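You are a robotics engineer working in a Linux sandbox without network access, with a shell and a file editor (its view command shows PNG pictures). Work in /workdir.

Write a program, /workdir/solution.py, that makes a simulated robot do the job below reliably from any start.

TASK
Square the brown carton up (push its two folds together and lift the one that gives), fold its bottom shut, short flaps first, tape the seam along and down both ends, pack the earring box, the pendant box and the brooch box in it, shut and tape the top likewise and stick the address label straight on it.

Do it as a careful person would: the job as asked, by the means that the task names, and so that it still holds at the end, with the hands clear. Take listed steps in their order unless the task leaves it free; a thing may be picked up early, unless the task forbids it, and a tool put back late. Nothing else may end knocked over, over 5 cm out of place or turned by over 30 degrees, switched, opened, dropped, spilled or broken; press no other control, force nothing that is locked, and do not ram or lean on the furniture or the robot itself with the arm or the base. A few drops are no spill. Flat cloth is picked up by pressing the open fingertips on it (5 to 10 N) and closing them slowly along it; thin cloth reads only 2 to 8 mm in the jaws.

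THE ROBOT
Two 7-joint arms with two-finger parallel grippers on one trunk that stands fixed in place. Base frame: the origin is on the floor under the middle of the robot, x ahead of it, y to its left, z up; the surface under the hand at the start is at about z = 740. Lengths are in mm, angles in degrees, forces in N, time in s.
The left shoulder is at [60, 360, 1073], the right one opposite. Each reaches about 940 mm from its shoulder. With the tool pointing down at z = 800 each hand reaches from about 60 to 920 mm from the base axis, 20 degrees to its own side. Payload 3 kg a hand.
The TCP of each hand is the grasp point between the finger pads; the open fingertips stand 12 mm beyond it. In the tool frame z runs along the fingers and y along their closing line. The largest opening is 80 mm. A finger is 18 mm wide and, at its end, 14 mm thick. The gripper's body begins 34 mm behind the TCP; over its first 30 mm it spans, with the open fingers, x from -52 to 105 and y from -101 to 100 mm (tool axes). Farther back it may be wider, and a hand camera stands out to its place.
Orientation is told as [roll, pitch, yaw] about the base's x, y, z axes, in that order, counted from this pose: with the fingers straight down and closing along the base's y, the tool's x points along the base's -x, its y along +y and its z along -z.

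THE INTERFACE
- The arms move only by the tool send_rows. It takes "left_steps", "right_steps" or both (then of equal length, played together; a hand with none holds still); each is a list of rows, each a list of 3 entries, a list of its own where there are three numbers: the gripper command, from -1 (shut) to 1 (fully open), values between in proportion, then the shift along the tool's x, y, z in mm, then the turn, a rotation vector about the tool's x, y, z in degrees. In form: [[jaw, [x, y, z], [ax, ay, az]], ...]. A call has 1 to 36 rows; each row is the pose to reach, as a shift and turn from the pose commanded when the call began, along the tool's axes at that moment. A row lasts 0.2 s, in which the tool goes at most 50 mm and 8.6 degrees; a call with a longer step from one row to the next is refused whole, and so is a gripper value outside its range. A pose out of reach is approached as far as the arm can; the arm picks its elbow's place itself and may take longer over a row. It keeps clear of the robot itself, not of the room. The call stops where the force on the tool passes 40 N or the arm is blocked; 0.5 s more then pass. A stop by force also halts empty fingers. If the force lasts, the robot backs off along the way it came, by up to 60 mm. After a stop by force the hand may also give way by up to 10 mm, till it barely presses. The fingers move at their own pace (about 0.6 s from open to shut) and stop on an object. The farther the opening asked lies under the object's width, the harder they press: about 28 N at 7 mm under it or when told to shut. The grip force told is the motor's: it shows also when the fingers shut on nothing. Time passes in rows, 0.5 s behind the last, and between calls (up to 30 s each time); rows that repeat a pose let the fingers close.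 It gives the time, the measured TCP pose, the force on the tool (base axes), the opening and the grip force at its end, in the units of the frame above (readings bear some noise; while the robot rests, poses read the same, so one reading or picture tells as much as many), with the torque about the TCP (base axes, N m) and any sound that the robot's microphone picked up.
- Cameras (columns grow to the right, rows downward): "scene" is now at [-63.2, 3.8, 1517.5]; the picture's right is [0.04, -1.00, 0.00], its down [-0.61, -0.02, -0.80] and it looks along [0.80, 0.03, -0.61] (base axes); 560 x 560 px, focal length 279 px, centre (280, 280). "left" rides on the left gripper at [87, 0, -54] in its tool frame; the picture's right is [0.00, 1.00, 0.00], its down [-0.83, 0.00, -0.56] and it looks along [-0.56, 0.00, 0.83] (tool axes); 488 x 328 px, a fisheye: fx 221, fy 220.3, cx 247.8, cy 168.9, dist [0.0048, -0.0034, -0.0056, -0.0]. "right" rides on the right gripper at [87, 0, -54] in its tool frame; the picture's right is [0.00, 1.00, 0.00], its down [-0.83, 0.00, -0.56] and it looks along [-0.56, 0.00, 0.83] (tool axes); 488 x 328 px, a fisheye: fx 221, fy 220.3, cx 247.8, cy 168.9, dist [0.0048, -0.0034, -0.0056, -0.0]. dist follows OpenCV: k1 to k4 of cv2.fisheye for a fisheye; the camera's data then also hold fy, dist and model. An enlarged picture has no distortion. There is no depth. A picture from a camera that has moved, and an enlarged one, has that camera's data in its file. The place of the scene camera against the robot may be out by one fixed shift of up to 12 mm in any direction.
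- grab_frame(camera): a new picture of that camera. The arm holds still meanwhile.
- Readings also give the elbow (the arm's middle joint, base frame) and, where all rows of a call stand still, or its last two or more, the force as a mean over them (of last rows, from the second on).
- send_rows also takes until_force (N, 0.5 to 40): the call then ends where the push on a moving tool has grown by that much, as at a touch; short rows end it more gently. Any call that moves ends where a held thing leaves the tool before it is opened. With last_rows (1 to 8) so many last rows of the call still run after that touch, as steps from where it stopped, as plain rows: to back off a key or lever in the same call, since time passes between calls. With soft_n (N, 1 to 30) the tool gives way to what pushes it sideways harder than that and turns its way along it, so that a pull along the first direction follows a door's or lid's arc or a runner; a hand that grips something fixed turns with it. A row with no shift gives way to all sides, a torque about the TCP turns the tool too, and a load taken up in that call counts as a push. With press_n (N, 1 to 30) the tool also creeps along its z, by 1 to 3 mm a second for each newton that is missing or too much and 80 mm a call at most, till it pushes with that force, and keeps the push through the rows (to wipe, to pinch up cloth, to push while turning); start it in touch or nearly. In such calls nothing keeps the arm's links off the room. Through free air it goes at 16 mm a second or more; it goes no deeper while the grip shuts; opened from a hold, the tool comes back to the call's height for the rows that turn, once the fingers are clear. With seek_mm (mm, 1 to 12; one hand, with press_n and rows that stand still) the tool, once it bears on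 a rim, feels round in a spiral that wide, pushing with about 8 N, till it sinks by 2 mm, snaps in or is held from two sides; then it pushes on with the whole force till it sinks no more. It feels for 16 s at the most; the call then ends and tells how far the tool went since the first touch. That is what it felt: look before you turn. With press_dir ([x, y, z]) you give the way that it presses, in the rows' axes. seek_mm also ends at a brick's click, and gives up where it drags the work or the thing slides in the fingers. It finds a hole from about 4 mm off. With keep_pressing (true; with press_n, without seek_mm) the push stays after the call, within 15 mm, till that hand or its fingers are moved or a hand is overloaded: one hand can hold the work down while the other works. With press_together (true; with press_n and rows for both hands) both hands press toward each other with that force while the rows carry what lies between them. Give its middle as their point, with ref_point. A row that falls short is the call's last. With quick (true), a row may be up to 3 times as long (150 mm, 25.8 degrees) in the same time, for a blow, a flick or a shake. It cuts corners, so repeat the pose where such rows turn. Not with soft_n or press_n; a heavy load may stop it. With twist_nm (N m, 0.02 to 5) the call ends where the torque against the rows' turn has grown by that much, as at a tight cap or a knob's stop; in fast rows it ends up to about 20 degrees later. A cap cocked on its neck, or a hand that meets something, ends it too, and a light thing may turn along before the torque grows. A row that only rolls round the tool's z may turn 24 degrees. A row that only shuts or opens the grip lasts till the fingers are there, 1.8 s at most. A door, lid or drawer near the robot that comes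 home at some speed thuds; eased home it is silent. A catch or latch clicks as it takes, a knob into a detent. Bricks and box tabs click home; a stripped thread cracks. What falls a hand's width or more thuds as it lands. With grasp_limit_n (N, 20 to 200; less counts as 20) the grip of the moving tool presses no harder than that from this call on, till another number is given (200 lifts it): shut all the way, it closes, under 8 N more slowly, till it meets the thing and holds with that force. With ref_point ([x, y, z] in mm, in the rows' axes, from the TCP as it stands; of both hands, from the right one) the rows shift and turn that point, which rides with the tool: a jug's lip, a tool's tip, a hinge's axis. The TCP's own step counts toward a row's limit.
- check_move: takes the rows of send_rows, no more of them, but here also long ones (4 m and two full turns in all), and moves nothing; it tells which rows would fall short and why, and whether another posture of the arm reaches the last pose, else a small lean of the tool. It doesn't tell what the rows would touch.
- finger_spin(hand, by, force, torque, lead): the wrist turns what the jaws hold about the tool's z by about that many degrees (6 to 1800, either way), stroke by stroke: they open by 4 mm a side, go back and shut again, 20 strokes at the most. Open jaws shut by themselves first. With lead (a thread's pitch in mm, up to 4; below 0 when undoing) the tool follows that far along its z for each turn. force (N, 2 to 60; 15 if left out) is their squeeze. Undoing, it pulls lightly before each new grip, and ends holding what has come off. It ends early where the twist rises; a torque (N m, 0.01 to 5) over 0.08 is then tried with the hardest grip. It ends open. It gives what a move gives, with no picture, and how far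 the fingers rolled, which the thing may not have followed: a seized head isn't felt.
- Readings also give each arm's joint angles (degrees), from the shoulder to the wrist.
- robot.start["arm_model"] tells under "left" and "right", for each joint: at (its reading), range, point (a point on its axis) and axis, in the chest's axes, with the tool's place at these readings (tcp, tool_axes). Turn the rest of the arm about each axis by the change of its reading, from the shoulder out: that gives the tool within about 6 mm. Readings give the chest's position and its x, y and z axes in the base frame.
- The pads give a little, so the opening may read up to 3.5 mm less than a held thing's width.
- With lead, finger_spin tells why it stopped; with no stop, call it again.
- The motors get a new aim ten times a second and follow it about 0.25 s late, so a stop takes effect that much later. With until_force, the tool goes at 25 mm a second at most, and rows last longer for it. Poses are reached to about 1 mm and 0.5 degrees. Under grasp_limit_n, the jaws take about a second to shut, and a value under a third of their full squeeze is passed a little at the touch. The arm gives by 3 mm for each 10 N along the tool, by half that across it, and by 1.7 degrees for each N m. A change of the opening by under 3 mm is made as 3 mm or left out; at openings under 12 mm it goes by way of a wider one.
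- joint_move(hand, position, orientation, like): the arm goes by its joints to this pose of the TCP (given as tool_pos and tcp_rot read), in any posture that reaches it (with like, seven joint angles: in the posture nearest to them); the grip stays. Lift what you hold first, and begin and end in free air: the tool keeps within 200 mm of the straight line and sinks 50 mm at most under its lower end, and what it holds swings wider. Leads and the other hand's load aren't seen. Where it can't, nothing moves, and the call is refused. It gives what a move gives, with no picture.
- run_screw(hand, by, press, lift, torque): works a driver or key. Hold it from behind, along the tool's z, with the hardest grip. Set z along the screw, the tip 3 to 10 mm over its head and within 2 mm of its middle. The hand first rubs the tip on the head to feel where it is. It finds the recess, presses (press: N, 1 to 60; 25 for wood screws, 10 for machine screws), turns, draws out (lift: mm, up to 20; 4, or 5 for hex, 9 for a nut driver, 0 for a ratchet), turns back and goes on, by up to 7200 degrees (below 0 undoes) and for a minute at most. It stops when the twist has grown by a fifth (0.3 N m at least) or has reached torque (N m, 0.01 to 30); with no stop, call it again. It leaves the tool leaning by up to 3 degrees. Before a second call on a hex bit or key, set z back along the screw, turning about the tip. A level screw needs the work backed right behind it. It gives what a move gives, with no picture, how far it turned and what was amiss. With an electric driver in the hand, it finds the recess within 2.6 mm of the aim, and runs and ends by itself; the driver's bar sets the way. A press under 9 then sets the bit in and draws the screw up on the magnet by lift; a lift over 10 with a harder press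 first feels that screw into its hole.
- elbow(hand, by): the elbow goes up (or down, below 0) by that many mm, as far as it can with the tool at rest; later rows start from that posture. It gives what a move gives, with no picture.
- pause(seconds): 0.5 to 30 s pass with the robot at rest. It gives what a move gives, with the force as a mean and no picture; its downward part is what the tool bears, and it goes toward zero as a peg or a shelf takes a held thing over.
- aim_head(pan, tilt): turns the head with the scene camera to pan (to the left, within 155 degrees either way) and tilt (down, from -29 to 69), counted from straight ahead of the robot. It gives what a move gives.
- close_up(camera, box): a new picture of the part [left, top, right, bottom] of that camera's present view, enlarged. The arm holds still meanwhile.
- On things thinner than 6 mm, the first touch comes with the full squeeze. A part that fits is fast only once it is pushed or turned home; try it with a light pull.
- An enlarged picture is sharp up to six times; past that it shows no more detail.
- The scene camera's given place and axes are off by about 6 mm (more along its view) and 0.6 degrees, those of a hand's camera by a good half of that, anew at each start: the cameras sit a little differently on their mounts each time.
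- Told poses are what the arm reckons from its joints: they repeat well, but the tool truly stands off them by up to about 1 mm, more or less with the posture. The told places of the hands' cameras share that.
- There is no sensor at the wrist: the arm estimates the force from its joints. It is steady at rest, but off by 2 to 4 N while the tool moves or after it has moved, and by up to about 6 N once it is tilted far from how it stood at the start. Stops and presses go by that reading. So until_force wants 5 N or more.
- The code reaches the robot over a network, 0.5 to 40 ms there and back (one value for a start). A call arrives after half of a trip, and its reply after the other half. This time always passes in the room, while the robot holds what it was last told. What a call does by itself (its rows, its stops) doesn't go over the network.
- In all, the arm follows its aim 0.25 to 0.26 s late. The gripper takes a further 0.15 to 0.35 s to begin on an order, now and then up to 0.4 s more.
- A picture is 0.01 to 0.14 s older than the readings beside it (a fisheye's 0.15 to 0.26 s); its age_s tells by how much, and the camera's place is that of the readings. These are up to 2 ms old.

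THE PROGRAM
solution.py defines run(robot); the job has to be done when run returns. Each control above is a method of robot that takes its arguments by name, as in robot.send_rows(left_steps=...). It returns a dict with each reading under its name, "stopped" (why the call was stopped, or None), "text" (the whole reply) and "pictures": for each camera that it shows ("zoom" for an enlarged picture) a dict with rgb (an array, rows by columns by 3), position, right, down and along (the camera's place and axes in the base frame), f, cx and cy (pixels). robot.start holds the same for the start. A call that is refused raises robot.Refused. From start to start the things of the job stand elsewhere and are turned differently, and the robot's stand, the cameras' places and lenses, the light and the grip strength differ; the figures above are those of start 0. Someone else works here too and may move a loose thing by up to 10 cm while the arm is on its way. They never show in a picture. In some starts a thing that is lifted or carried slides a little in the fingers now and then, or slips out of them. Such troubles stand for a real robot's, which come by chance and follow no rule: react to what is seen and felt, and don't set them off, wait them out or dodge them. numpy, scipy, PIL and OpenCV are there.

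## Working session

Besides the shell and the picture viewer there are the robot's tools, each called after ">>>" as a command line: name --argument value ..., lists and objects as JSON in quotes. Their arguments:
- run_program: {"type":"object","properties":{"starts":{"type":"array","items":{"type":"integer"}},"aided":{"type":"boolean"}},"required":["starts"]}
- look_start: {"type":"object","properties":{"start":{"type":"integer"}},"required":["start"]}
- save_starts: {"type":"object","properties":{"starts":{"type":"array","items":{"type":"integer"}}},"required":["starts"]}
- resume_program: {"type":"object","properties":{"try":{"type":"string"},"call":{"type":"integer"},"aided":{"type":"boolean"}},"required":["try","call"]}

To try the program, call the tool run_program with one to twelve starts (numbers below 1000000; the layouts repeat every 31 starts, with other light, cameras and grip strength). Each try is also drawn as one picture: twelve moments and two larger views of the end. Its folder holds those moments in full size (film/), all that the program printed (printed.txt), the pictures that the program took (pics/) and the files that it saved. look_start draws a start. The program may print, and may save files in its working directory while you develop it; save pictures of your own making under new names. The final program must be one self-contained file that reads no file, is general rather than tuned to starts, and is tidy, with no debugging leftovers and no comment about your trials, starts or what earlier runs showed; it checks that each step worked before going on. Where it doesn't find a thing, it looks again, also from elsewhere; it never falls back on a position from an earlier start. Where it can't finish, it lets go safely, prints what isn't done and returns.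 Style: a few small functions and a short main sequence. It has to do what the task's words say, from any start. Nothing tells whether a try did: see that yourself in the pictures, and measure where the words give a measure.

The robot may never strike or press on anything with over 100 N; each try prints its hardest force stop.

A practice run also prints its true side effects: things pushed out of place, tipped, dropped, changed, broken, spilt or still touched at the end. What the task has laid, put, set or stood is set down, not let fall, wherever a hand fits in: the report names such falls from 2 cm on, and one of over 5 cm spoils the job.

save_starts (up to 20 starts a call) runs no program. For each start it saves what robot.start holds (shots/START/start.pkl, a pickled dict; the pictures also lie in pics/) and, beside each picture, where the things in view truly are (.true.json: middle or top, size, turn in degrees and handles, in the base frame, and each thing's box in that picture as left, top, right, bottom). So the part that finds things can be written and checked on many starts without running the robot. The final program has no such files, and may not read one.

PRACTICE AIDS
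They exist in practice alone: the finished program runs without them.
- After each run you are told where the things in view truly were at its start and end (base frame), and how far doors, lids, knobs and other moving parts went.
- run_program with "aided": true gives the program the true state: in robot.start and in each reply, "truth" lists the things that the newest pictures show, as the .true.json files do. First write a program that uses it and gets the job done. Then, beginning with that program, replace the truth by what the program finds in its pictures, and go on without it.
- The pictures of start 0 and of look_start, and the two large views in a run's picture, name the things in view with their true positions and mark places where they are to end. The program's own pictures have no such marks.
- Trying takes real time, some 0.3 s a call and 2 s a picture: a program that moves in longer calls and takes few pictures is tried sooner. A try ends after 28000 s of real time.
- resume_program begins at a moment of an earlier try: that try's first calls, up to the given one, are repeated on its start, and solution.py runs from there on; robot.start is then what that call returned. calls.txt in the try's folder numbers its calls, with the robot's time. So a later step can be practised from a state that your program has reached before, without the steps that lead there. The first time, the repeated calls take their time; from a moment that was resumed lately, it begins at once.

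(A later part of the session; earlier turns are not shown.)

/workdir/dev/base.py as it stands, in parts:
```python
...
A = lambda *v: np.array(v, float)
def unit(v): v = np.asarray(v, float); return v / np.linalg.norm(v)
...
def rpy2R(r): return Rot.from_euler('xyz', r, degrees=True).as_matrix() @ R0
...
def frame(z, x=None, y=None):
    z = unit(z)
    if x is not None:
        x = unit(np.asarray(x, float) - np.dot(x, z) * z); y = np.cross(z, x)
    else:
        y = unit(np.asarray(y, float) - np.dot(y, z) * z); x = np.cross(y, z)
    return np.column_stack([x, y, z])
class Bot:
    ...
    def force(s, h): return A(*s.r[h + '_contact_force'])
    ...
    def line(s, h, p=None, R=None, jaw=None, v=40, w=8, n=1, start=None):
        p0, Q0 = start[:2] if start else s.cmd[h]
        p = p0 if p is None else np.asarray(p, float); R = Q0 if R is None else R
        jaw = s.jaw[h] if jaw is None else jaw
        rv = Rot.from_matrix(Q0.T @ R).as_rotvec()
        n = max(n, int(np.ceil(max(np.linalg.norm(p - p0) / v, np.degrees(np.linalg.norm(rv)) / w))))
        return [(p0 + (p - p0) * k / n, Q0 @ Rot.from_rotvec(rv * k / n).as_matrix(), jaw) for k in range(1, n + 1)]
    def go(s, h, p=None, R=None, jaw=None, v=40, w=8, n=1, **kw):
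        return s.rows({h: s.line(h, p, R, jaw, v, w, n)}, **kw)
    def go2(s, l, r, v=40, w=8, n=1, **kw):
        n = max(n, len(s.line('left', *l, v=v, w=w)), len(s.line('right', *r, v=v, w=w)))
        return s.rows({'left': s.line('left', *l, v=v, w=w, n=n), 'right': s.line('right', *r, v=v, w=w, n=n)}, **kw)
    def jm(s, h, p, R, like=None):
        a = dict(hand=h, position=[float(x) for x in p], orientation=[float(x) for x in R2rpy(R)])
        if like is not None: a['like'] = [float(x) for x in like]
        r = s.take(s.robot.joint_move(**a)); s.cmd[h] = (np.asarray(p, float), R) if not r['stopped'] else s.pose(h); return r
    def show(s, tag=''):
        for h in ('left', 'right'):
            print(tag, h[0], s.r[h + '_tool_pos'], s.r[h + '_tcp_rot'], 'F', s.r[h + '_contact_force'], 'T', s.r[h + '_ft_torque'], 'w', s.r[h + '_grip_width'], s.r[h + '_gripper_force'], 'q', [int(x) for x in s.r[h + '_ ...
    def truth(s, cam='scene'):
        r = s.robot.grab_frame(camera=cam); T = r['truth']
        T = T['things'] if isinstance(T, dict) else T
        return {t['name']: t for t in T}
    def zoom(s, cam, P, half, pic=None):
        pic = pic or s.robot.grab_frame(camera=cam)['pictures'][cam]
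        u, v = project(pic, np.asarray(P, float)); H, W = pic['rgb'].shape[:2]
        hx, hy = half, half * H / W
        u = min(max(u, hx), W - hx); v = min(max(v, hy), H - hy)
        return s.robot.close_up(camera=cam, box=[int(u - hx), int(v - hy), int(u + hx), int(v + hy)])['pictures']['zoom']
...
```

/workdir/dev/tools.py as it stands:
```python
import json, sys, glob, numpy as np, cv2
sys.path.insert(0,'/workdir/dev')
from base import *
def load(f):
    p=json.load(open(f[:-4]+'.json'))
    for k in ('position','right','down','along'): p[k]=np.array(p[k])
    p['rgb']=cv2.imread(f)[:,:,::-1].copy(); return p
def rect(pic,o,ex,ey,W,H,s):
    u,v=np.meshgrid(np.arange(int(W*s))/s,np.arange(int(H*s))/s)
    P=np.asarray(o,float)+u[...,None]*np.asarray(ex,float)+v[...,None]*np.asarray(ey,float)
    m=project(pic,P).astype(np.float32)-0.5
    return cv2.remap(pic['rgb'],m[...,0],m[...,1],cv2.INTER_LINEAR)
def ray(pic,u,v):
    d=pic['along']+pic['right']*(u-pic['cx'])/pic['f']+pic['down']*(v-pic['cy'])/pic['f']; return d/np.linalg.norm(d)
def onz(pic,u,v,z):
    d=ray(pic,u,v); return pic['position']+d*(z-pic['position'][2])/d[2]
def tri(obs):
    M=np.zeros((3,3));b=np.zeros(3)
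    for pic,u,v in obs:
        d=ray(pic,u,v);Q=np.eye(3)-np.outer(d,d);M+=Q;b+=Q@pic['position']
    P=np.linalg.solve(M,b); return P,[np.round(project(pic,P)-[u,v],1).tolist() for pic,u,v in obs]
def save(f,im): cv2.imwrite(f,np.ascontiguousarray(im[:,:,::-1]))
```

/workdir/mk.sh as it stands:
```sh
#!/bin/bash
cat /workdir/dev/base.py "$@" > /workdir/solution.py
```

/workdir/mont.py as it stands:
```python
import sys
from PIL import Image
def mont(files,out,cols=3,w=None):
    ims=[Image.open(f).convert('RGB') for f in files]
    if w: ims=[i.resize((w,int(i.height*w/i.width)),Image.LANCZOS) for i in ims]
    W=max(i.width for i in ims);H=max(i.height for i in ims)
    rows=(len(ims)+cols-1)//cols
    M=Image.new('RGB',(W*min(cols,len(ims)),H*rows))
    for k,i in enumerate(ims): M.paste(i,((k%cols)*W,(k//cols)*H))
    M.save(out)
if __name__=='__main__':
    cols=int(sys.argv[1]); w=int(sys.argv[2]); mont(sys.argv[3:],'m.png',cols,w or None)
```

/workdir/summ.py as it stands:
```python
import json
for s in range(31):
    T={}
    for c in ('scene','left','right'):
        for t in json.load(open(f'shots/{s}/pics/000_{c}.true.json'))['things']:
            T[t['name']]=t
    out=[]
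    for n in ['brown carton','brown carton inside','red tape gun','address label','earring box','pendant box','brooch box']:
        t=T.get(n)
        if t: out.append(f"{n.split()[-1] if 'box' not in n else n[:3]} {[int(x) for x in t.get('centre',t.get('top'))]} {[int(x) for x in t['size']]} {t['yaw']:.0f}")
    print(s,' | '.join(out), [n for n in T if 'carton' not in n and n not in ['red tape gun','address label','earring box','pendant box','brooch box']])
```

>>> run_program --starts '[7]'

```text
start 7: the program ran to its end; ended at 25 s after 22 calls; force stops 0; side effects: none; picture: runs/005_start7/film.png
truly, at the start (base frame, mm): brown carton middle [715.0, -220.0, 742.0], turned -90.0 degrees; earring box middle [597.0, 0.0, 755.0], turned -44.0 degrees; brown carton inside top [670.0, -220.0, 818.0], turned -90.0 degrees; pendant box middle [584.0, 166.0, 754.0], turned -99.0 degrees; brooch box middle [735.0, 62.0, 756.0], turned -167.0 degrees; address label middle [840.0, 35.0, 815.0], turned -90.0 degrees; brown carton back bottom flap middle [626.0, -370.0, 751.0], turned to 0.0 degrees (shut 90.0, open 0.0); brown carton front bottom flap middle [626.0, -220.0, 742.0], turned to 0.0 degrees (shut 90.0, open 0.0); brown carton left bottom flap middle [630.0, -185.0, 748.0], turned to 0.0 degrees (shut 90.0, open 0.0); brown carton back wall middle [715.0, -370.0, 751.0], turned to 178.0 degrees (shut 90.0, open 0.0); brown carton left wall middle [715.0, -185.0, 748.0], turned to 2.0 degrees (shut 90.0, open 0.0); label feeder middle [866.0, 35.0, 777.0], turned -90.0 degrees; brown carton back top flap middle [804.0, -370.0, 751.0], turned to 0.0 degrees (shut 90.0, open 0.0); brown carton front top flap middle [804.0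, -220.0, 742.0], turned to 0.0 degrees (shut 90.0, open 0.0); brown carton left top flap middle [800.0, -185.0, 748.0], turned to 0.0 degrees (shut 90.0, open 0.0)
truly, at the end (base frame, mm): brown carton middle [715.0, -220.0, 742.0], turned -90.0 degrees; earring box middle [597.0, 0.0, 755.0], turned -44.0 degrees; brown carton inside top [670.0, -220.0, 818.0], turned -90.0 degrees; pendant box middle [584.0, 166.0, 754.0], turned -99.0 degrees; brooch box middle [735.0, 62.0, 756.0], turned -167.0 degrees; address label middle [840.0, 35.0, 815.0], turned -90.0 degrees; brown carton left bottom flap middle [630.0, -185.0, 748.0], turned to 0.0 degrees (shut 90.0, open 0.0); brown carton front bottom flap middle [626.0, -220.0, 742.0], turned to 0.0 degrees (shut 90.0, open 0.0); brown carton left wall middle [715.0, -185.0, 748.0], turned to 2.0 degrees (shut 90.0, open 0.0); brown carton back bottom flap middle [626.0, -370.0, 751.0], turned to 0.0 degrees (shut 90.0, open 0.0); brown carton left top flap middle [800.0, -185.0, 748.0], turned to 0.0 degrees (shut 90.0, open 0.0); brown carton front top flap middle [804.0, -220.0, 742.0], turned to 0.0 degrees (shut 90.0, open 0.0); brown carton back wall middle [715.0, -370.0, 751.0], turned to 178.0 degrees (shut 90.0, open 0.0); brown carton back top flap middle [804.0, -370.0, 751.0], turned to 0.0 degrees (shut 90.0, open 0.0); label feeder middle [866.0, 35.0, 777.0], turned -90.0 degrees
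truly, parts that move: brown carton back bottom flap turns from 90 (shut) to 0 (open) degrees: 0 at the start, 0 to 0 on the way, 0 at the end; brown carton front bottom flap turns from 90 (shut) to 0 (open) degrees: 0 at the start, 0 to 0 on the way, 0 at the end; brown carton left bottom flap turns from 90 (shut) to 0 (open) degrees: 0 at the start, 0 to 0 on the way, 0 at the end; brown carton back wall turns from 90 (shut) to 0 (open) degrees: 178 at the start, 178 to 178 on the way, 178 at the end; brown carton left wall turns from 90 (shut) to 0 (open) degrees: 2 at the start, 2 to 2 on the way, 2 at the end; brown carton back top flap turns from 90 (shut) to 0 (open) degrees: 0 at the start, 0 to 0 on the way, 0 at the end; brown carton front top flap turns from 90 (shut) to 0 (open) degrees: 0 at the start, 0 to 0 on the way, 0 at the end; brown carton left top flap turns from 90 (shut) to 0 (open) degrees: 0 at the start, 0 to 0 on the way, 0 at the end
 l [450.3, 449.8, 1050.0] [0.0, 0.0, 0.0] F [2.0, -1.1, 0.0] T [-0.01, 0.25, -0.14] w 80.0 0.2 q [1, -25, -13, 147, -6, 57, -7]
 r [559.7, -149.5, 1000.2] [-8.7, 37.2, -13.8] F [-1.5, -1.8, 1.1] T [0.29, -0.35, -0.12] w 80.0 0.0 q [16, 26, 1, 91, 10, 98, 27]
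 l [450.3, 449.5, 1050.1] [0.0, 0.0, 0.0] F [1.5, -0.1, 0.0] T [-0.09, 0.31, -0.15] w 80.0 0.0 q [1, -25, -13, 147, -6, 57, -7]
 r [560.3, -150.1, 1000.1] [-79.4, 51.7, 179.9] F [-2.8, 2.9, 0.4] T [-0.02, -0.23, -0.42] w 79.6 0.1 q [-9, 11, 12, 135, 94, 76, 71]
 l [450.2, 449.7, 1050.1] [0.0, 0.0, 0.0] F [-0.6, 0.0, 0.3] T [-0.13, -0.02, -0.23] w 80.0 0.1 q [1, -25, -13, 147, -6, 57, -7]
 r [559.4, -150.1, 1000.4] [79.3, -52.1, -0.3] F [-2.5, 1.4, 0.6] T [0.07, -0.09, -0.39] w 80.0 0.0 q [-4, 10, 7, 135, 95, 76, -108]
```

```bash
cd /workdir && ls runs/005_start7/ && python3 - <<'E'
import sys; sys.path.insert(0,'/workdir/dev')
from tools import *
P=[load(f) for f in sorted(glob.glob('/workdir/runs/005_start7/pics/*zoom.png'))]
poses=[([559.7, -149.5, 1000.2],[-8.7, 37.2, -13.8]),([560.3, -150.1, 1000.1],[-79.4, 51.7, 179.9])]
ims=[];ims2=[]
for k in range(2):
    p,R=np.array(poses[k][0]),rpy2R(poses[k][1])
    ex=R[:,1] if k==0 else R[:,0]; ez=R[:,2]
    for pic,half,z0,s,L,g in ((P[2*k],140,-240,2,ims,20),(P[2*k+1],40,-55,7,ims2,10)):
        im=rect(pic,p-ex*half+ez*z0,ex,ez,2*half,2*half,s)
        for t in range(-300,300,g):
            c=(255,0,0) if t==0 else (0,160,255)
            x=int((t+half)*s);y=int((t-z0)*s)
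            ov=im.copy();cv2.line(ov,(x,0),(x,999),c,1);cv2.line(ov,(0,y),(999,y),c,1);im=cv2.addWeighted(im,.6,ov,.4,0)
        L.append(im)
save('/workdir/m.png',np.vstack([np.hstack(ims),np.hstack(ims2)]))
E
```

```text
calls.txt
film
film.png
pics
pose0.npy
pose1.npy
pose2.npy
printed.txt
solution.py
```

View /workdir/m.png

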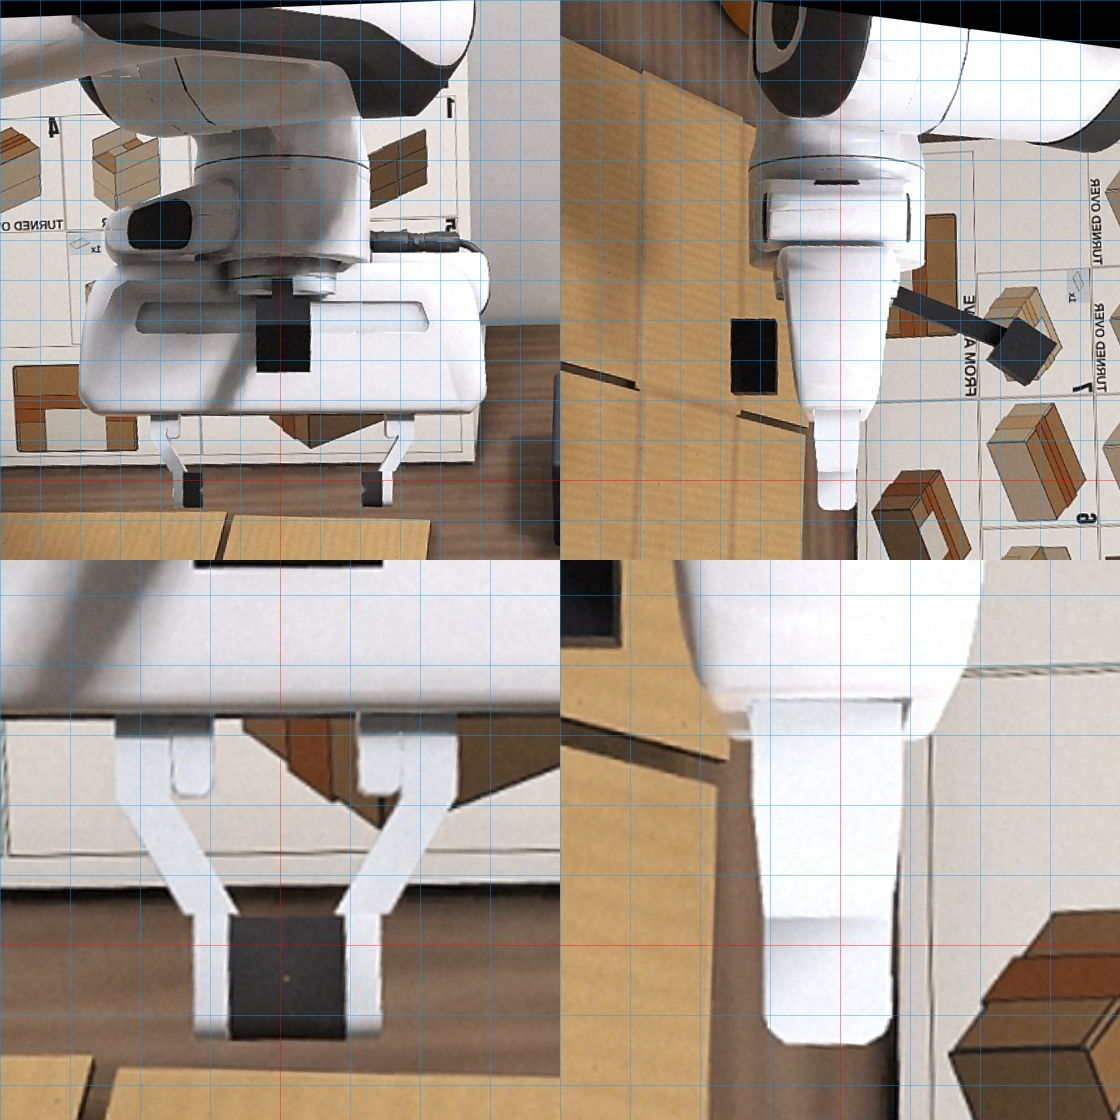

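```bash
cd /workdir
cat > dev/kin.py <<'E'
import pickle, numpy as np
from base import *
M=pickle.load(open('/workdir/shots/0/start.pkl','rb'))['arm_model']
CH=A(0,0,1073)
def _r(a,t):
    K=np.array([[0,-a[2],a[1]],[a[2],0,-a[0]],[-a[1],a[0],0]]); return np.eye(3)+np.sin(t)*K+(1-np.cos(t))*K@K
def fk(h,q,full=False):
    m=M[h]; R=np.eye(3); t=CH.copy(); P=[];Ax=[]
    for i in range(7):
        a=unit(m['axis'][i]); c=np.array(m['point'][i]); Q=_r(a,np.radians(q[i]-m['at'][i]))
        P.append(R@c+t); Ax.append(R@a); t=R@(c-Q@c)+t; R=R@Q
    p=R@np.array(m['tcp'])+t; T=R@np.array(m['tool_axes']).T
    return (p,T,np.array(P),np.array(Ax)) if full else (p,T)
def ik(h,p,R,q0,it=80,center=0.3):
    q=np.array(q0,float); rg=np.array(M[h]['range']); mid=rg.mean(1); half=(rg[:,1]-rg[:,0])/2
    for k in range(it):
        pp,T,P,Ax=fk(h,q,True)
        e=np.r_[(p-pp)/300,Rot.from_matrix(R@T.T).as_rotvec()]
        J=np.vstack([np.cross(Ax,pp-P).T/300,Ax.T])
        Ji=J.T@np.linalg.inv(J@J.T+1e-3*np.eye(6))
        g=-center*((q-mid)/half)**7*(k<it-10)
        dq=Ji@e+(np.eye(7)-np.linalg.pinv(J)@J)@g
        dq*=min(1,0.3/ (np.abs(dq).max()+1e-9))
        q=np.clip(q+np.degrees(dq),rg[:,0],rg[:,1])
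    pp,T=fk(h,q)
    return q,np.linalg.norm(pp-p)+300*np.linalg.norm(Rot.from_matrix(R@T.T).as_rotvec()),np.minimum(q-rg[:,0],rg[:,1]-q).min()
def sols(h,p,R,n=24,seed=0):
    rs=np.random.RandomState(seed); rg=np.array(M[h]['range']); out=[]
    for k in range(n):
        q0=rs.uniform(rg[:,0],rg[:,1])*A(.3,.5,.3,1,1,1,1)
        q,e,m=ik(h,p,R,q0)
        if e<2 and abs(q[0])<110 and abs(q[2])<110 and not any(np.abs(q-o[0]).max()<40 for o in out): out.append((q,m))
    return sorted(out,key=lambda o:-o[1])
def track(h,path,q0):
    q=q0;worst=999;err=0;Q=[]
    for i,(p,R) in enumerate(path):
        q,e,m=ik(h,p,R,q,it=80 if i==0 else 30); worst=min(worst,m);err=max(err,e);Q.append(q)
    return np.array(Q),err,worst
if __name__=='__main__':
    print(fk('right',[-9, 11, 12, 135, 94, 76, 71]),rpy2R([-79.4, 51.7, 179.9]))
E
cd dev && python3 kin.py; cd ..
cat > dev/e3.py <<'E'
def ang(b,tag=''):
    T=b.truth()
    print(tag,round(b.r['t'],1),{n.replace('brown carton ',''):t['now'] for n,t in T.items() if 'now' in t},[(T[n].get('centre',T[n].get('top')),T[n]['yaw'],T[n].get('tilt')) for n in ('brown carton','brown carton inside') if n in T])
def run(robot):
    b=Bot(robot)
    t=45
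    RL=frame([0,-np.sin(np.radians(t)),-np.cos(np.radians(t))],x=[0,-1,0])
    RR=frame([0,0,-1],x=[0,-1,0])
    # finger corner near wall
    cl=A(9,0,12); 
    pl=A(715,-108+3,757)-RL@cl
    b.go('right',A(600,-480,1000))
    b.jm('left',pl+A(0,10,150),RL); b.go('right',A(715,-496,900),RR); b.show()
    b.go2((pl+A(0,0,30),RL),(A(715,-496,800),RR)); b.go2((pl,RL),(A(715,-496,755),RR),v=10); b.show()
    b.zoom('scene',A(715,-290,760),70)
    for k in range(6):
        b.go('right',b.cmd['right'][0]+A(0,2,0),n=2); b.show(k)
    ang(b)
    p0=b.cmd['right'][0].copy()
    for th in range(5,50,8):
        a=np.radians(th)
        b.go('right',p0+A(0,150*(1-np.cos(a)),150*(np.sin(a)-0.035)),v=8); b.show(th); ang(b)
    b.zoom('scene',A(715,-290,800),70)
E
./mk.sh dev/e3.py
```

```text
(array([ 561.33268135, -153.25000176,  999.12051545]), array([[ 0.60678285,  0.78163417,  0.14443925],
       [ 0.01069692, -0.18972821,  0.98177838],
       [ 0.79479573, -0.59418122, -0.12348493]])) [[ 0.61977809  0.77106221  0.146076  ]
 [-0.00108172 -0.18529739  0.9826819 ]
 [ 0.78477637 -0.60920272 -0.11400919]]
```

>>> run_program --starts '[7]' --aided true

```text
start 7: the program ran to its end; ended at 22 s after 28 calls; force stops 0; side effects: post label feed is still touched; picture: runs/006_start7/film.png
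truly, at the start (base frame, mm): brown carton middle [715.0, -220.0, 742.0], turned -90.0 degrees; earring box middle [597.0, 0.0, 755.0], turned -44.0 degrees; brown carton inside top [670.0, -220.0, 818.0], turned -90.0 degrees; pendant box middle [584.0, 166.0, 754.0], turned -99.0 degrees; brooch box middle [735.0, 62.0, 756.0], turned -167.0 degrees; address label middle [840.0, 35.0, 815.0], turned -90.0 degrees; brown carton back bottom flap middle [626.0, -370.0, 751.0], turned to 0.0 degrees (shut 90.0, open 0.0); brown carton front bottom flap middle [626.0, -220.0, 742.0], turned to 0.0 degrees (shut 90.0, open 0.0); brown carton left bottom flap middle [630.0, -185.0, 748.0], turned to 0.0 degrees (shut 90.0, open 0.0); brown carton back wall middle [715.0, -370.0, 751.0], turned to 178.0 degrees (shut 90.0, open 0.0); brown carton left wall middle [715.0, -185.0, 748.0], turned to 2.0 degrees (shut 90.0, open 0.0); label feeder middle [866.0, 35.0, 777.0], turned -90.0 degrees; brown carton back top flap middle [804.0, -370.0, 751.0], turned to 0.0 degrees (shut 90.0, open 0.0); brown carton front top flap middle [804.0, -220.0, 742.0], turned to 0.0 degrees (shut 90.0, open 0.0); brown carton left top flap middle [800.0, -185.0, 748.0], turned to 0.0 degrees (shut 90.0, open 0.0)
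truly, at the end (base frame, mm): brown carton middle [714.0, -215.0, 742.0], turned -90.0 degrees; earring box middle [597.0, 0.0, 755.0], turned -44.0 degrees; brown carton inside top [670.0, -215.0, 818.0], turned -90.0 degrees; pendant box middle [584.0, 166.0, 754.0], turned -99.0 degrees; brooch box middle [735.0, 62.0, 756.0], turned -167.0 degrees; address label middle [840.0, 35.0, 815.0], turned -90.0 degrees; brown carton left wall middle [714.0, -180.0, 748.0], turned to 2.0 degrees (shut 90.0, open 0.0); brown carton right wall middle [715.0, -401.0, 744.0], turned to 2.0 degrees (shut 90.0, open 0.0); brown carton left top flap middle [799.0, -180.0, 748.0], turned to 0.0 degrees (shut 90.0, open 0.0); brown carton left bottom flap middle [629.0, -180.0, 748.0], turned to 0.0 degrees (shut 90.0, open 0.0); brown carton back wall middle [715.0, -365.0, 751.0], turned to 178.0 degrees (shut 90.0, open 0.0); brown carton right top flap middle [800.0, -400.0, 744.0], turned to -0.0 degrees (shut 90.0, open 0.0); brown carton right bottom flap middle [630.0, -400.0, 744.0], turned to -0.0 degrees (shut 90.0, open 0.0); brown carton front top flap middle [803.0, -215.0, 742.0], turned to 0.0 degrees (shut 90.0, open 0.0); brown carton front bottom flap middle [625.0, -215.0, 742.0], turned to 0.0 degrees (shut 90.0, open 0.0); brown carton back top flap middle [803.0, -365.0, 751.0], turned to 0.0 degrees (shut 90.0, open 0.0)
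truly, parts that move: brown carton back bottom flap turns from 90 (shut) to 0 (open) degrees: 0 at the start, 0 to 0 on the way, 0 at the end; brown carton front bottom flap turns from 90 (shut) to 0 (open) degrees: 0 at the start, 0 to 0 on the way, 0 at the end; brown carton left bottom flap turns from 90 (shut) to 0 (open) degrees: 0 at the start, 0 to 0 on the way, 0 at the end; brown carton back wall turns from 90 (shut) to 0 (open) degrees: 178 at the start, 178 to 178 on the way, 178 at the end; brown carton left wall turns from 90 (shut) to 0 (open) degrees: 2 at the start, 2 to 2 on the way, 2 at the end; brown carton back top flap turns from 90 (shut) to 0 (open) degrees: 0 at the start, 0 to 0 on the way, 0 at the end; brown carton front top flap turns from 90 (shut) to 0 (open) degrees: 0 at the start, 0 to 0 on the way, 0 at the end; brown carton left top flap turns from 90 (shut) to 0 (open) degrees: 0 at the start, 0 to 0 on the way, 0 at the end

 17.6 {'left wall': 2.0, 'back wall': 178.0, 'right bottom flap': -0.0, 'left top flap': 0.0, 'left bottom flap': 0.0, 'back bottom flap': 0.0, 'back top flap': 0.0, 'front top flap': 0.0, 'front bottom flap': 0.0} [([714.0, -215.0, 742.0], -90.0, 0), ([670.0, -215.0, 818.0], -90.0, None)]
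21 l [714.7, -90.7, 759.6] [-0.7, 44.7, 89.1] F [1.3, -1.8, 3.2] T [0.19, -0.02, -0.29] w 80.0 0.0 q [24, 65, 8, 68, 56, 38, 72]
21 r [714.7, -473.9, 803.7] [0.1, 0.0, 90.0] F [-0.7, 0.3, -1.2] T [-0.06, -0.14, 0.03] w 80.0 0.0 q [-14, 41, 5, 99, -5, 39, -96]
 18.7 {'left wall': 2.0, 'back wall': 178.0, 'left top flap': 0.0, 'left bottom flap': 0.0, 'right bottom flap': -0.0, 'back bottom flap': 0.0, 'back top flap': 0.0, 'front top flap': 0.0, 'front bottom flap': 0.0} [([714.0, -215.0, 742.0], -90.0, 0), ([670.0, -215.0, 818.0], -90.0, None)]
29 l [714.7, -90.7, 759.6] [-0.7, 44.6, 89.1] F [2.2, -2.0, 2.6] T [0.16, 0.07, -0.38] w 80.0 0.0 q [24, 65, 8, 68, 56, 38, 72]
29 r [714.7, -465.2, 822.5] [0.1, 0.0, 90.1] F [-0.4, -0.4, -1.0] T [0.12, -0.14, -0.02] w 80.0 0.1 q [-14, 39, 5, 100, -5, 40, -95]
 19.9 {'left wall': 2.0, 'back wall': 178.0, 'left top flap': 0.0, 'left bottom flap': 0.0, 'right bottom flap': -0.0, 'back bottom flap': 0.0, 'back top flap': 0.0, 'front top flap': 0.0, 'front bottom flap': 0.0} [([714.0, -215.0, 742.0], -90.0, 0), ([670.0, -215.0, 818.0], -90.0, None)]
37 l [714.7, -90.7, 759.6] [-0.7, 44.7, 89.1] F [0.3, -0.7, 3.8] T [0.15, -0.03, -0.22] w 80.0 0.0 q [24, 65, 8, 68, 56, 38, 72]
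37 r [714.6, -454.2, 840.2] [0.1, 0.0, 90.0] F [-0.7, 0.9, -1.1] T [-0.04, -0.19, -0.07] w 80.0 0.1 q [-13, 36, 6, 101, -5, 42, -94]
 21.1 {'left wall': 2.0, 'left top flap': 0.0, 'left bottom flap': 0.0, 'back wall': 178.0, 'right bottom flap': -0.0, 'front top flap': 0.0, 'back bottom flap': 0.0, 'front bottom flap': 0.0, 'back top flap': 0.0} [([714.0, -215.0, 742.0], -90.0, 0), ([670.0, -215.0, 818.0], -90.0, None)]
45 l [714.7, -90.7, 759.6] [-0.7, 44.7, 89.1] F [-0.7, -0.1, 3.4] T [0.08, -0.11, -0.2] w 80.0 0.1 q [24, 65, 8, 68, 56, 38, 72]
45 r [715.2, -440.2, 855.8] [0.1, 0.0, 90.1] F [-1.1, 0.0, -1.4] T [0.04, -0.28, -0.05] w 80.0 0.0 q [-12, 35, 6, 101, -5, 43, -93]
 22.3 {'left wall': 2.0, 'left top flap': 0.0, 'left bottom flap': 0.0, 'back wall': 178.0, 'right bottom flap': -0.0, 'front top flap': 0.0, 'front bottom flap': 0.0, 'back top flap': 0.0, 'back bottom flap': 0.0} [([714.0, -215.0, 742.0], -90.0, 0), ([670.0, -215.0, 818.0], -90.0, None)]
```

```bash
cd /workdir && cat >> dev/base.py <<'E'
_LOG = open('log.txt', 'w')
def print(*a, **k):
    _LOG.write(' '.join(str(x) for x in a) + '\n'); _LOG.flush()
np.set_printoptions(precision=1, suppress=True)
SH = {'bottom': 'b', 'top': 't', 'left': 'L', 'right': 'R', 'front': 'F', 'back': 'B', 'flap': '', 'wall': 'w', 'brown': '', 'carton': ''}
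def ang(b, tag='', cam='scene'):
    T = b.truth(cam)
    print(tag, 't', round(b.r['t']), ' '.join(sorted(''.join(SH.get(w, w) for w in n.split()) + '=%d' % t['now'] for n, t in T.items() if 'now' in t)), [([int(x) for x in T[n].get('centre', T[n].get('top'))], T[n]['yaw'], T[n].get('tilt')) for n in ('brown carton', 'brown carton inside') if n in T])
    return T
def sf(b, tag=''):
    print(tag, *[f"{h[0]} {A(*b.r[h + '_tool_pos'])} F {b.force(h)}" for h in ('left', 'right')])
sin = lambda d: np.sin(np.radians(d)); cos = lambda d: np.cos(np.radians(d))
Z = A(0, 0, 1)
E
sed -i 's/^from base import \*/import builtins\nfrom base import *\nprint=builtins.print/' dev/tools.py dev/kin.py
sed -i "s/^_LOG = open('log.txt', 'w')/_LOG = open('log.txt', 'a')/" dev/base.py
cat > dev/e3.py <<'E'
def run(robot):
    b=Bot(robot)
    C=A(643,-160,740); X=A(cos(-92),sin(-92),0); Y=np.cross(Z,X)
    t=45
    RL=frame(X*sin(t)-Z*cos(t),x=X)
    RR=frame(-Z,x=X)
    cl=A(9,0,12); 
    pl=C-113*X+Z*18-RL@cl
    pr=C+X*(260+9+6)+Z*14
    b.go('right',A(600,-480,1000))
    b.jm('left',pl+A(0,10,150),RL); b.go('right',pr+Z*150,RR)
    b.go2((pl+A(0,0,30),RL),(pr+Z*30,RR)); b.go2((pl,RL),(pr,RR),v=10); b.show()
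    b.go('right',pr-X*25,v=2,until_force=6); sf(b,'touch'); ang(b)
    b.zoom('scene',C+X*75,70)
    p0=b.cmd['right'][0].copy()
    for th in range(6,60,8):
        b.go('right',p0-X*150*(1-cos(th))+Z*150*(sin(th)-0.035),v=8); sf(b,th); ang(b)
    b.zoom('scene',C+X*75,70)
E
./mk.sh dev/e3.py
cat > last.sh <<'E'
#!/bin/bash
d=$(ls -d /workdir/runs/*/ | tail -1); echo $d; cat $d/log.txt | tail -${1:-60}; cat $d/printed.txt | tail -15
E
chmod +x last.sh
```

```text
(no output)
```

>>> run_program --starts '[21]' --aided true

```text
start 21: the program ran to its end; ended at 21 s after 25 calls; force stops 1, the hardest at 44 N; side effects: none; picture: runs/007_start21/film.png
truly, at the start (base frame, mm): brown carton middle [643.0, -160.0, 742.0], turned -92.0 degrees; earring box middle [590.0, 136.0, 755.0], turned 4.0 degrees; brown carton inside top [598.0, -158.0, 818.0], turned -92.0 degrees; pendant box middle [768.0, 72.0, 754.0], turned -57.0 degrees; brooch box middle [768.0, 191.0, 756.0], turned -169.0 degrees; address label middle [873.0, 54.0, 815.0], turned -94.0 degrees; brown carton back bottom flap middle [548.0, -306.0, 751.0], turned to 0.0 degrees (shut 90.0, open 0.0); brown carton back wall middle [637.0, -310.0, 751.0], turned to 178.0 degrees (shut 90.0, open 0.0); brown carton front bottom flap middle [554.0, -156.0, 742.0], turned to 0.0 degrees (shut 90.0, open 0.0); brown carton left bottom flap middle [559.0, -121.0, 748.0], turned to 0.0 degrees (shut 90.0, open 0.0); brown carton left wall middle [644.0, -125.0, 748.0], turned to 2.0 degrees (shut 90.0, open 0.0); brown carton back top flap middle [725.0, -313.0, 751.0], turned to 0.0 degrees (shut 90.0, open 0.0); brown carton front top flap middle [731.0, -164.0,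 742.0], turned to 0.0 degrees (shut 90.0, open 0.0); brown carton left top flap middle [729.0, -128.0, 748.0], turned to 0.0 degrees (shut 90.0, open 0.0); label feeder middle [899.0, 52.0, 777.0], turned -94.0 degrees
truly, at the end (base frame, mm): brown carton middle [647.0, -100.0, 742.0], turned -92.0 degrees; earring box middle [590.0, 136.0, 755.0], turned 4.0 degrees; brown carton inside top [602.0, -99.0, 819.0], turned -92.0 degrees; pendant box middle [768.0, 72.0, 754.0], turned -57.0 degrees; brooch box middle [768.0, 191.0, 756.0], turned -169.0 degrees; address label middle [873.0, 54.0, 815.0], turned -94.0 degrees; brown carton left wall middle [648.0, -65.0, 748.0], turned to 2.0 degrees (shut 90.0, open 0.0); brown carton left top flap middle [733.0, -68.0, 748.0], turned to 0.1 degrees (shut 90.0, open 0.0); brown carton left bottom flap middle [563.0, -62.0, 748.0], turned to 0.1 degrees (shut 90.0, open 0.0); brown carton front top flap middle [735.0, -104.0, 742.0], turned to 0.1 degrees (shut 90.0, open 0.0); brown carton front bottom flap middle [558.0, -97.0, 742.0], turned to 0.1 degrees (shut 90.0, open 0.0); brown carton right wall middle [639.0, -285.0, 744.0], turned to 2.0 degrees (shut 90.0, open 0.0); brown carton back wall middle [641.0, -250.0, 751.0], turned to 178.0 degrees (shut 90.0, open 0.0); brown carton right top flap middle [724.0, -288.0, 744.0], turned to 0.1 degrees (shut 90.0, open 0.0); brown carton right bottom flap middle [555.0, -282.0, 744.0], turned to -0.2 degrees (shut 90.0, open 0.0); brown carton back top flap middle [730.0, -253.0, 751.0], turned to 0.3 degrees (shut 90.0, open 0.0)
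truly, parts that move: brown carton back bottom flap turns from 90 (shut) to 0 (open) degrees: 0 at the start, 0 to 0.4 on the way, 0.4 at the end; brown carton back wall turns from 90 (shut) to 0 (open) degrees: 178 at the start, 178 to 178 on the way, 178 at the end; brown carton front bottom flap turns from 90 (shut) to 0 (open) degrees: 0 at the start, 0 to 0.1 on the way, 0.1 at the end; brown carton left bottom flap turns from 90 (shut) to 0 (open) degrees: 0 at the start, 0 to 0.1 on the way, 0.1 at the end; brown carton left wall turns from 90 (shut) to 0 (open) degrees: 2 at the start, 2 to 2 on the way, 2 at the end; brown carton back top flap turns from 90 (shut) to 0 (open) degrees: 0 at the start, 0 to 0.3 on the way, 0.3 at the end; brown carton front top flap turns from 90 (shut) to 0 (open) degrees: 0 at the start, 0 to 0.1 on the way, 0.1 at the end; brown carton left top flap turns from 90 (shut) to 0 (open) degrees: 0 at the start, 0 to 0.1 on the way, 0.1 at the end
```

```bash
cd /workdir && ./last.sh; d=$(ls -d runs/*/ | tail -1); python3 mont.py 2 0 $d/pics/*zoom.png
```

```text
/workdir/runs/007_start21/
 l [647.7, -31.9, 760.6] [-0.3, 45.0, 87.8] F [-0.8, 0.0, 0.5] T [-0.19, -0.47, 0.09] w 80.0 0.1 q [11, 53, 20, 94, 58, 30, 58]
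 r [633.2, -434.8, 754.5] [0.0, 0.1, 88.1] F [0.2, -0.5, 1.7] T [0.05, -0.22, -0.21] w 80.0 0.1 q [-9, 36, 2, 118, -3, 24, -93]
touch l [647.6 -30.4 760.8] F [-0.2  2.4  0.8] r [ 634.  -411.5  754.7] F [-0.9 -4.1  2.3]
 t 13 Bb=0 Bt=0 Bw=178 Fb=0 Ft=0 Lb=0 Lt=0 Lw=2 [([642, -143, 742], -92.0, 0), ([598, -141, 818], -92.0, None)]
6 l [647.7 -29.6 760.9] F [0.3 3.4 0.8] r [ 633.8 -410.5  764.6] F [-1.  -4.5  0.7]
 t 14 Bb=0 Bt=0 Bw=178 Fb=0 Ft=0 Lb=0 Lt=0 Lw=2 Rb=0 [([642, -143, 745], -92.0, 2), ([598, -139, 821], -92.0, None)]
14 l [648.2 -28.4 760.7] F [-0.2  5.2  0.1] r [ 633.9 -408.2  784.2] F [ 1.6 -6.2  2.2]
 t 15 Bb=0 Bt=0 Bw=178 Fb=0 Ft=0 Lb=0 Lt=0 Lw=2 Rb=0 [([643, -141, 751], -92.0, 5), ([598, -133, 827], -92.0, None)]
22 l [648.7 -26.5 760.8] F [-0.5  8.7  0.6] r [ 634.4 -403.5  805.7] F [ -0.3 -12.1   2.6]
 t 16 Bb=0 Bt=0 Bw=178 Fb=0 Ft=0 Lb=0 Lt=0 Lw=2 Rb=0 [([643, -139, 757], -92.0, 8), ([599, -126, 833], -92.0, None)]
30 l [649.5 -23.9 760.9] F [-0.1 14.   0.8] r [ 635.  -397.5  824.8] F [  1.  -17.7   4. ]
 t 17 Bb=0 Bt=0 Bw=178 Fb=0 Ft=0 Lb=0 Lt=0 Lw=2 Rb=0 [([644, -135, 763], -92.0, 11), ([600, -119, 838], -92.0, None)]
38 l [650.3 -20.3 760.7] F [-1.1 19.3  2.3] r [ 635.8 -389.2  843.1] F [  0.1 -25.    6.6]
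 t 18 Bb=0 Bt=0 Bw=178 Fb=0 Ft=0 Lb=0 Lt=0 Lw=2 Rb=0 [([645, -130, 768], -92.0, 14), ([601, -110, 842], -92.0, None)]
46 l [651.6 -16.7 761.9] F [-1.6 25.3  3.9] r [ 636.2 -379.3  861.8] F [  0.9 -32.6  11.1]
 t 19 Bb=0 Bt=0 Bw=178 Fb=0 Ft=0 Lb=0 Lt=0 Lw=2 Rb=0 [([645, -124, 773], -92.0, 17), ([602, -100, 847], -92.0, None)]
STOP stopped in row 5 (right hand): the force on the tool passed its limit at 44 N (the readings are from after the stop); the commanded pose is now the measured one
54 l [653.5 -15.3 766.4] F [-1.   1.3 -0.5] r [ 636.9 -357.3  869.3] F [-0.3 -0.9  0.4]
 t 21 Bb=0 Bt=0 Bw=178 Fb=0 Ft=0 Lb=0 Lt=0 Lw=2 Rb=0 [([647, -100, 742], -92.0, 0), ([602, -99, 819], -92.0, None)]
```

View /workdir/m.png

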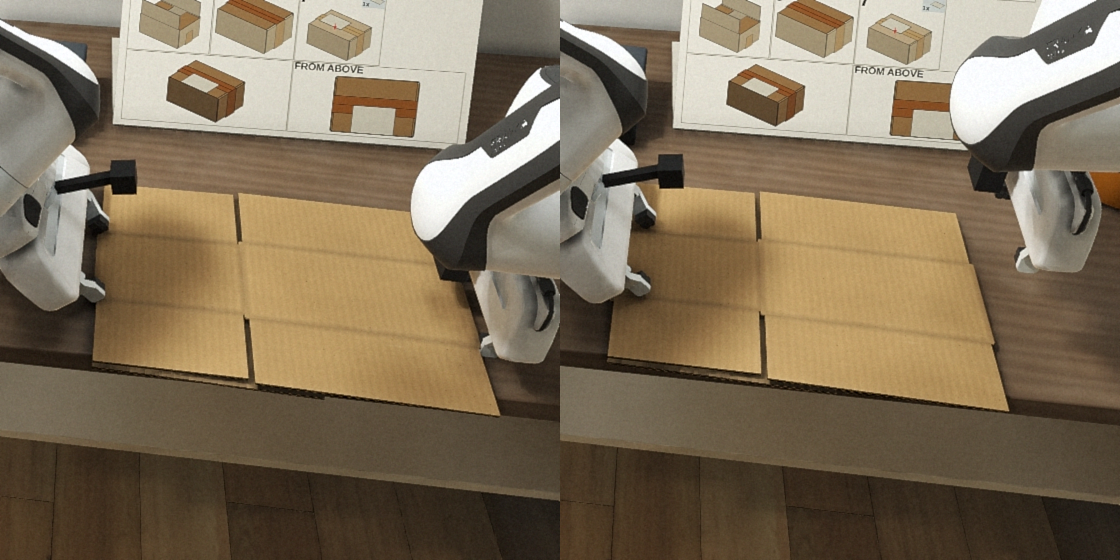

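```bash
cd /workdir && cat > dev/e3.py <<'E'
def angs(r):
    T=r['truth']; T=T['things'] if isinstance(T,dict) else T
    return [(t['name'][13:],t.get('now',t.get('tilt'))) for t in T if t['name'] in('brown carton','brown carton left wall')]
def run(robot):
    b=Bot(robot)
    C=A(643,-160,740); X=A(cos(-92),sin(-92),0); Y=np.cross(Z,X)
    RL=frame(-Z,x=-X)
    RR=frame(-Z,x=X)
    pl=C-X*(110+9+3)+Z*13.5
    pr=C+X*(260+9+6)+Z*14
    b.go2((pl+Z*150,RL),(pr+Z*150,RR))
    b.go2((pl+A(0,0,30),RL),(pr+Z*30,RR)); b.go2((pl,RL),(pr,RR),v=10); b.show()
    b.zoom('left',C-110*X-50*Y,25);b.zoom('right',C+260*X-50*Y,25)
    b.go('right',pr-X*25,v=2,until_force=6); sf(b,'touch'); ang(b)
    for k in range(12):
        r=b.go2((b.cmd['left'][0]+X,),(b.cmd['right'][0]-X,),n=2); sf(b,k); print(angs(r))
        if abs(b.force('right')[1])>32: break
    ang(b)
    b.zoom('left',C-110*X-50*Y,25);b.zoom('right',C+260*X-50*Y,25)
    for k in range(8):
        r=b.go('right',b.cmd['right'][0]+Z*4,n=2); sf(b,k); print(angs(r))
    ang(b)
    b.zoom('left',C-110*X-50*Y,25);b.zoom('right',C+260*X-50*Y+Z*30,25)
E
./mk.sh dev/e3.py
```

```text
(no output)
```

>>> run_program --starts '[21]' --aided true

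```text
start 21: the program ran to its end; ended at 27 s after 39 calls; force stops 0; side effects: carton right is still touched; carton left is still touched; picture: runs/008_start21/film.png
truly, at the start (base frame, mm): brown carton middle [643.0, -160.0, 742.0], turned -92.0 degrees; earring box middle [590.0, 136.0, 755.0], turned 4.0 degrees; brown carton inside top [598.0, -158.0, 818.0], turned -92.0 degrees; pendant box middle [768.0, 72.0, 754.0], turned -57.0 degrees; brooch box middle [768.0, 191.0, 756.0], turned -169.0 degrees; address label middle [873.0, 54.0, 815.0], turned -94.0 degrees; brown carton back bottom flap middle [548.0, -306.0, 751.0], turned to 0.0 degrees (shut 90.0, open 0.0); brown carton back wall middle [637.0, -310.0, 751.0], turned to 178.0 degrees (shut 90.0, open 0.0); brown carton front bottom flap middle [554.0, -156.0, 742.0], turned to 0.0 degrees (shut 90.0, open 0.0); brown carton left bottom flap middle [559.0, -121.0, 748.0], turned to 0.0 degrees (shut 90.0, open 0.0); brown carton left wall middle [644.0, -125.0, 748.0], turned to 2.0 degrees (shut 90.0, open 0.0); brown carton back top flap middle [725.0, -313.0, 751.0], turned to 0.0 degrees (shut 90.0, open 0.0); brown carton front top flap middle [731.0, -164.0, 742.0], turned to 0.0 degrees (shut 90.0, open 0.0); brown carton left top flap middle [729.0, -128.0, 748.0], turned to 0.0 degrees (shut 90.0, open 0.0); label feeder middle [899.0, 52.0, 777.0], turned -94.0 degrees
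truly, at the end (base frame, mm): brown carton middle [644.0, -156.0, 742.0], turned -92.0 degrees; earring box middle [590.0, 136.0, 755.0], turned 4.0 degrees; brown carton inside top [599.0, -154.0, 818.0], turned -92.0 degrees; pendant box middle [768.0, 72.0, 754.0], turned -57.0 degrees; brooch box middle [768.0, 191.0, 756.0], turned -169.0 degrees; address label middle [873.0, 54.0, 815.0], turned -94.0 degrees; brown carton left wall middle [646.0, -118.0, 764.0], turned to 14.7 degrees (shut 90.0, open 0.0); brown carton right wall middle [636.0, -339.0, 761.0], turned to 14.7 degrees (shut 90.0, open 0.0); brown carton left top flap middle [731.0, -122.0, 764.0], turned to 0.0 degrees (shut 90.0, open 0.0); brown carton left bottom flap middle [561.0, -114.0, 764.0], turned to 0.0 degrees (shut 90.0, open 0.0); brown carton back wall middle [638.0, -301.0, 784.0], turned to 165.4 degrees (shut 90.0, open 0.0); brown carton right top flap middle [721.0, -343.0, 761.0], turned to -0.0 degrees (shut 90.0, open 0.0); brown carton right bottom flap middle [551.0, -335.0, 761.0], turned to -0.0 degrees (shut 90.0, open 0.0); brown carton front top flap middle [733.0, -160.0, 742.0], turned to 0.0 degrees (shut 90.0, open 0.0); brown carton back top flap middle [726.0, -305.0, 784.0], turned to 0.0 degrees (shut 90.0, open 0.0); brown carton back bottom flap middle [549.0, -297.0, 784.0], turned to 0.0 degrees (shut 90.0, open 0.0)
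truly, parts that move: brown carton back bottom flap turns from 90 (shut) to 0 (open) degrees: 0 at the start, 0 to 0 on the way, 0 at the end; brown carton back wall turns from 90 (shut) to 0 (open) degrees: 178 at the start, 165.4 to 178 on the way, 165.4 at the end; brown carton front bottom flap turns from 90 (shut) to 0 (open) degrees: 0 at the start, 0 to 0 on the way, 0 at the end; brown carton left bottom flap turns from 90 (shut) to 0 (open) degrees: 0 at the start, 0 to 0 on the way, 0 at the end; brown carton left wall turns from 90 (shut) to 0 (open) degrees: 2 at the start, 2 to 14.7 on the way, 14.7 at the end; brown carton back top flap turns from 90 (shut) to 0 (open) degrees: 0 at the start, 0 to 0 on the way, 0 at the end; brown carton front top flap turns from 90 (shut) to 0 (open) degrees: 0 at the start, 0 to 0 on the way, 0 at the end; brown carton left top flap turns from 90 (shut) to 0 (open) degrees: 0 at the start, 0 to 0 on the way, 0 at the end
```

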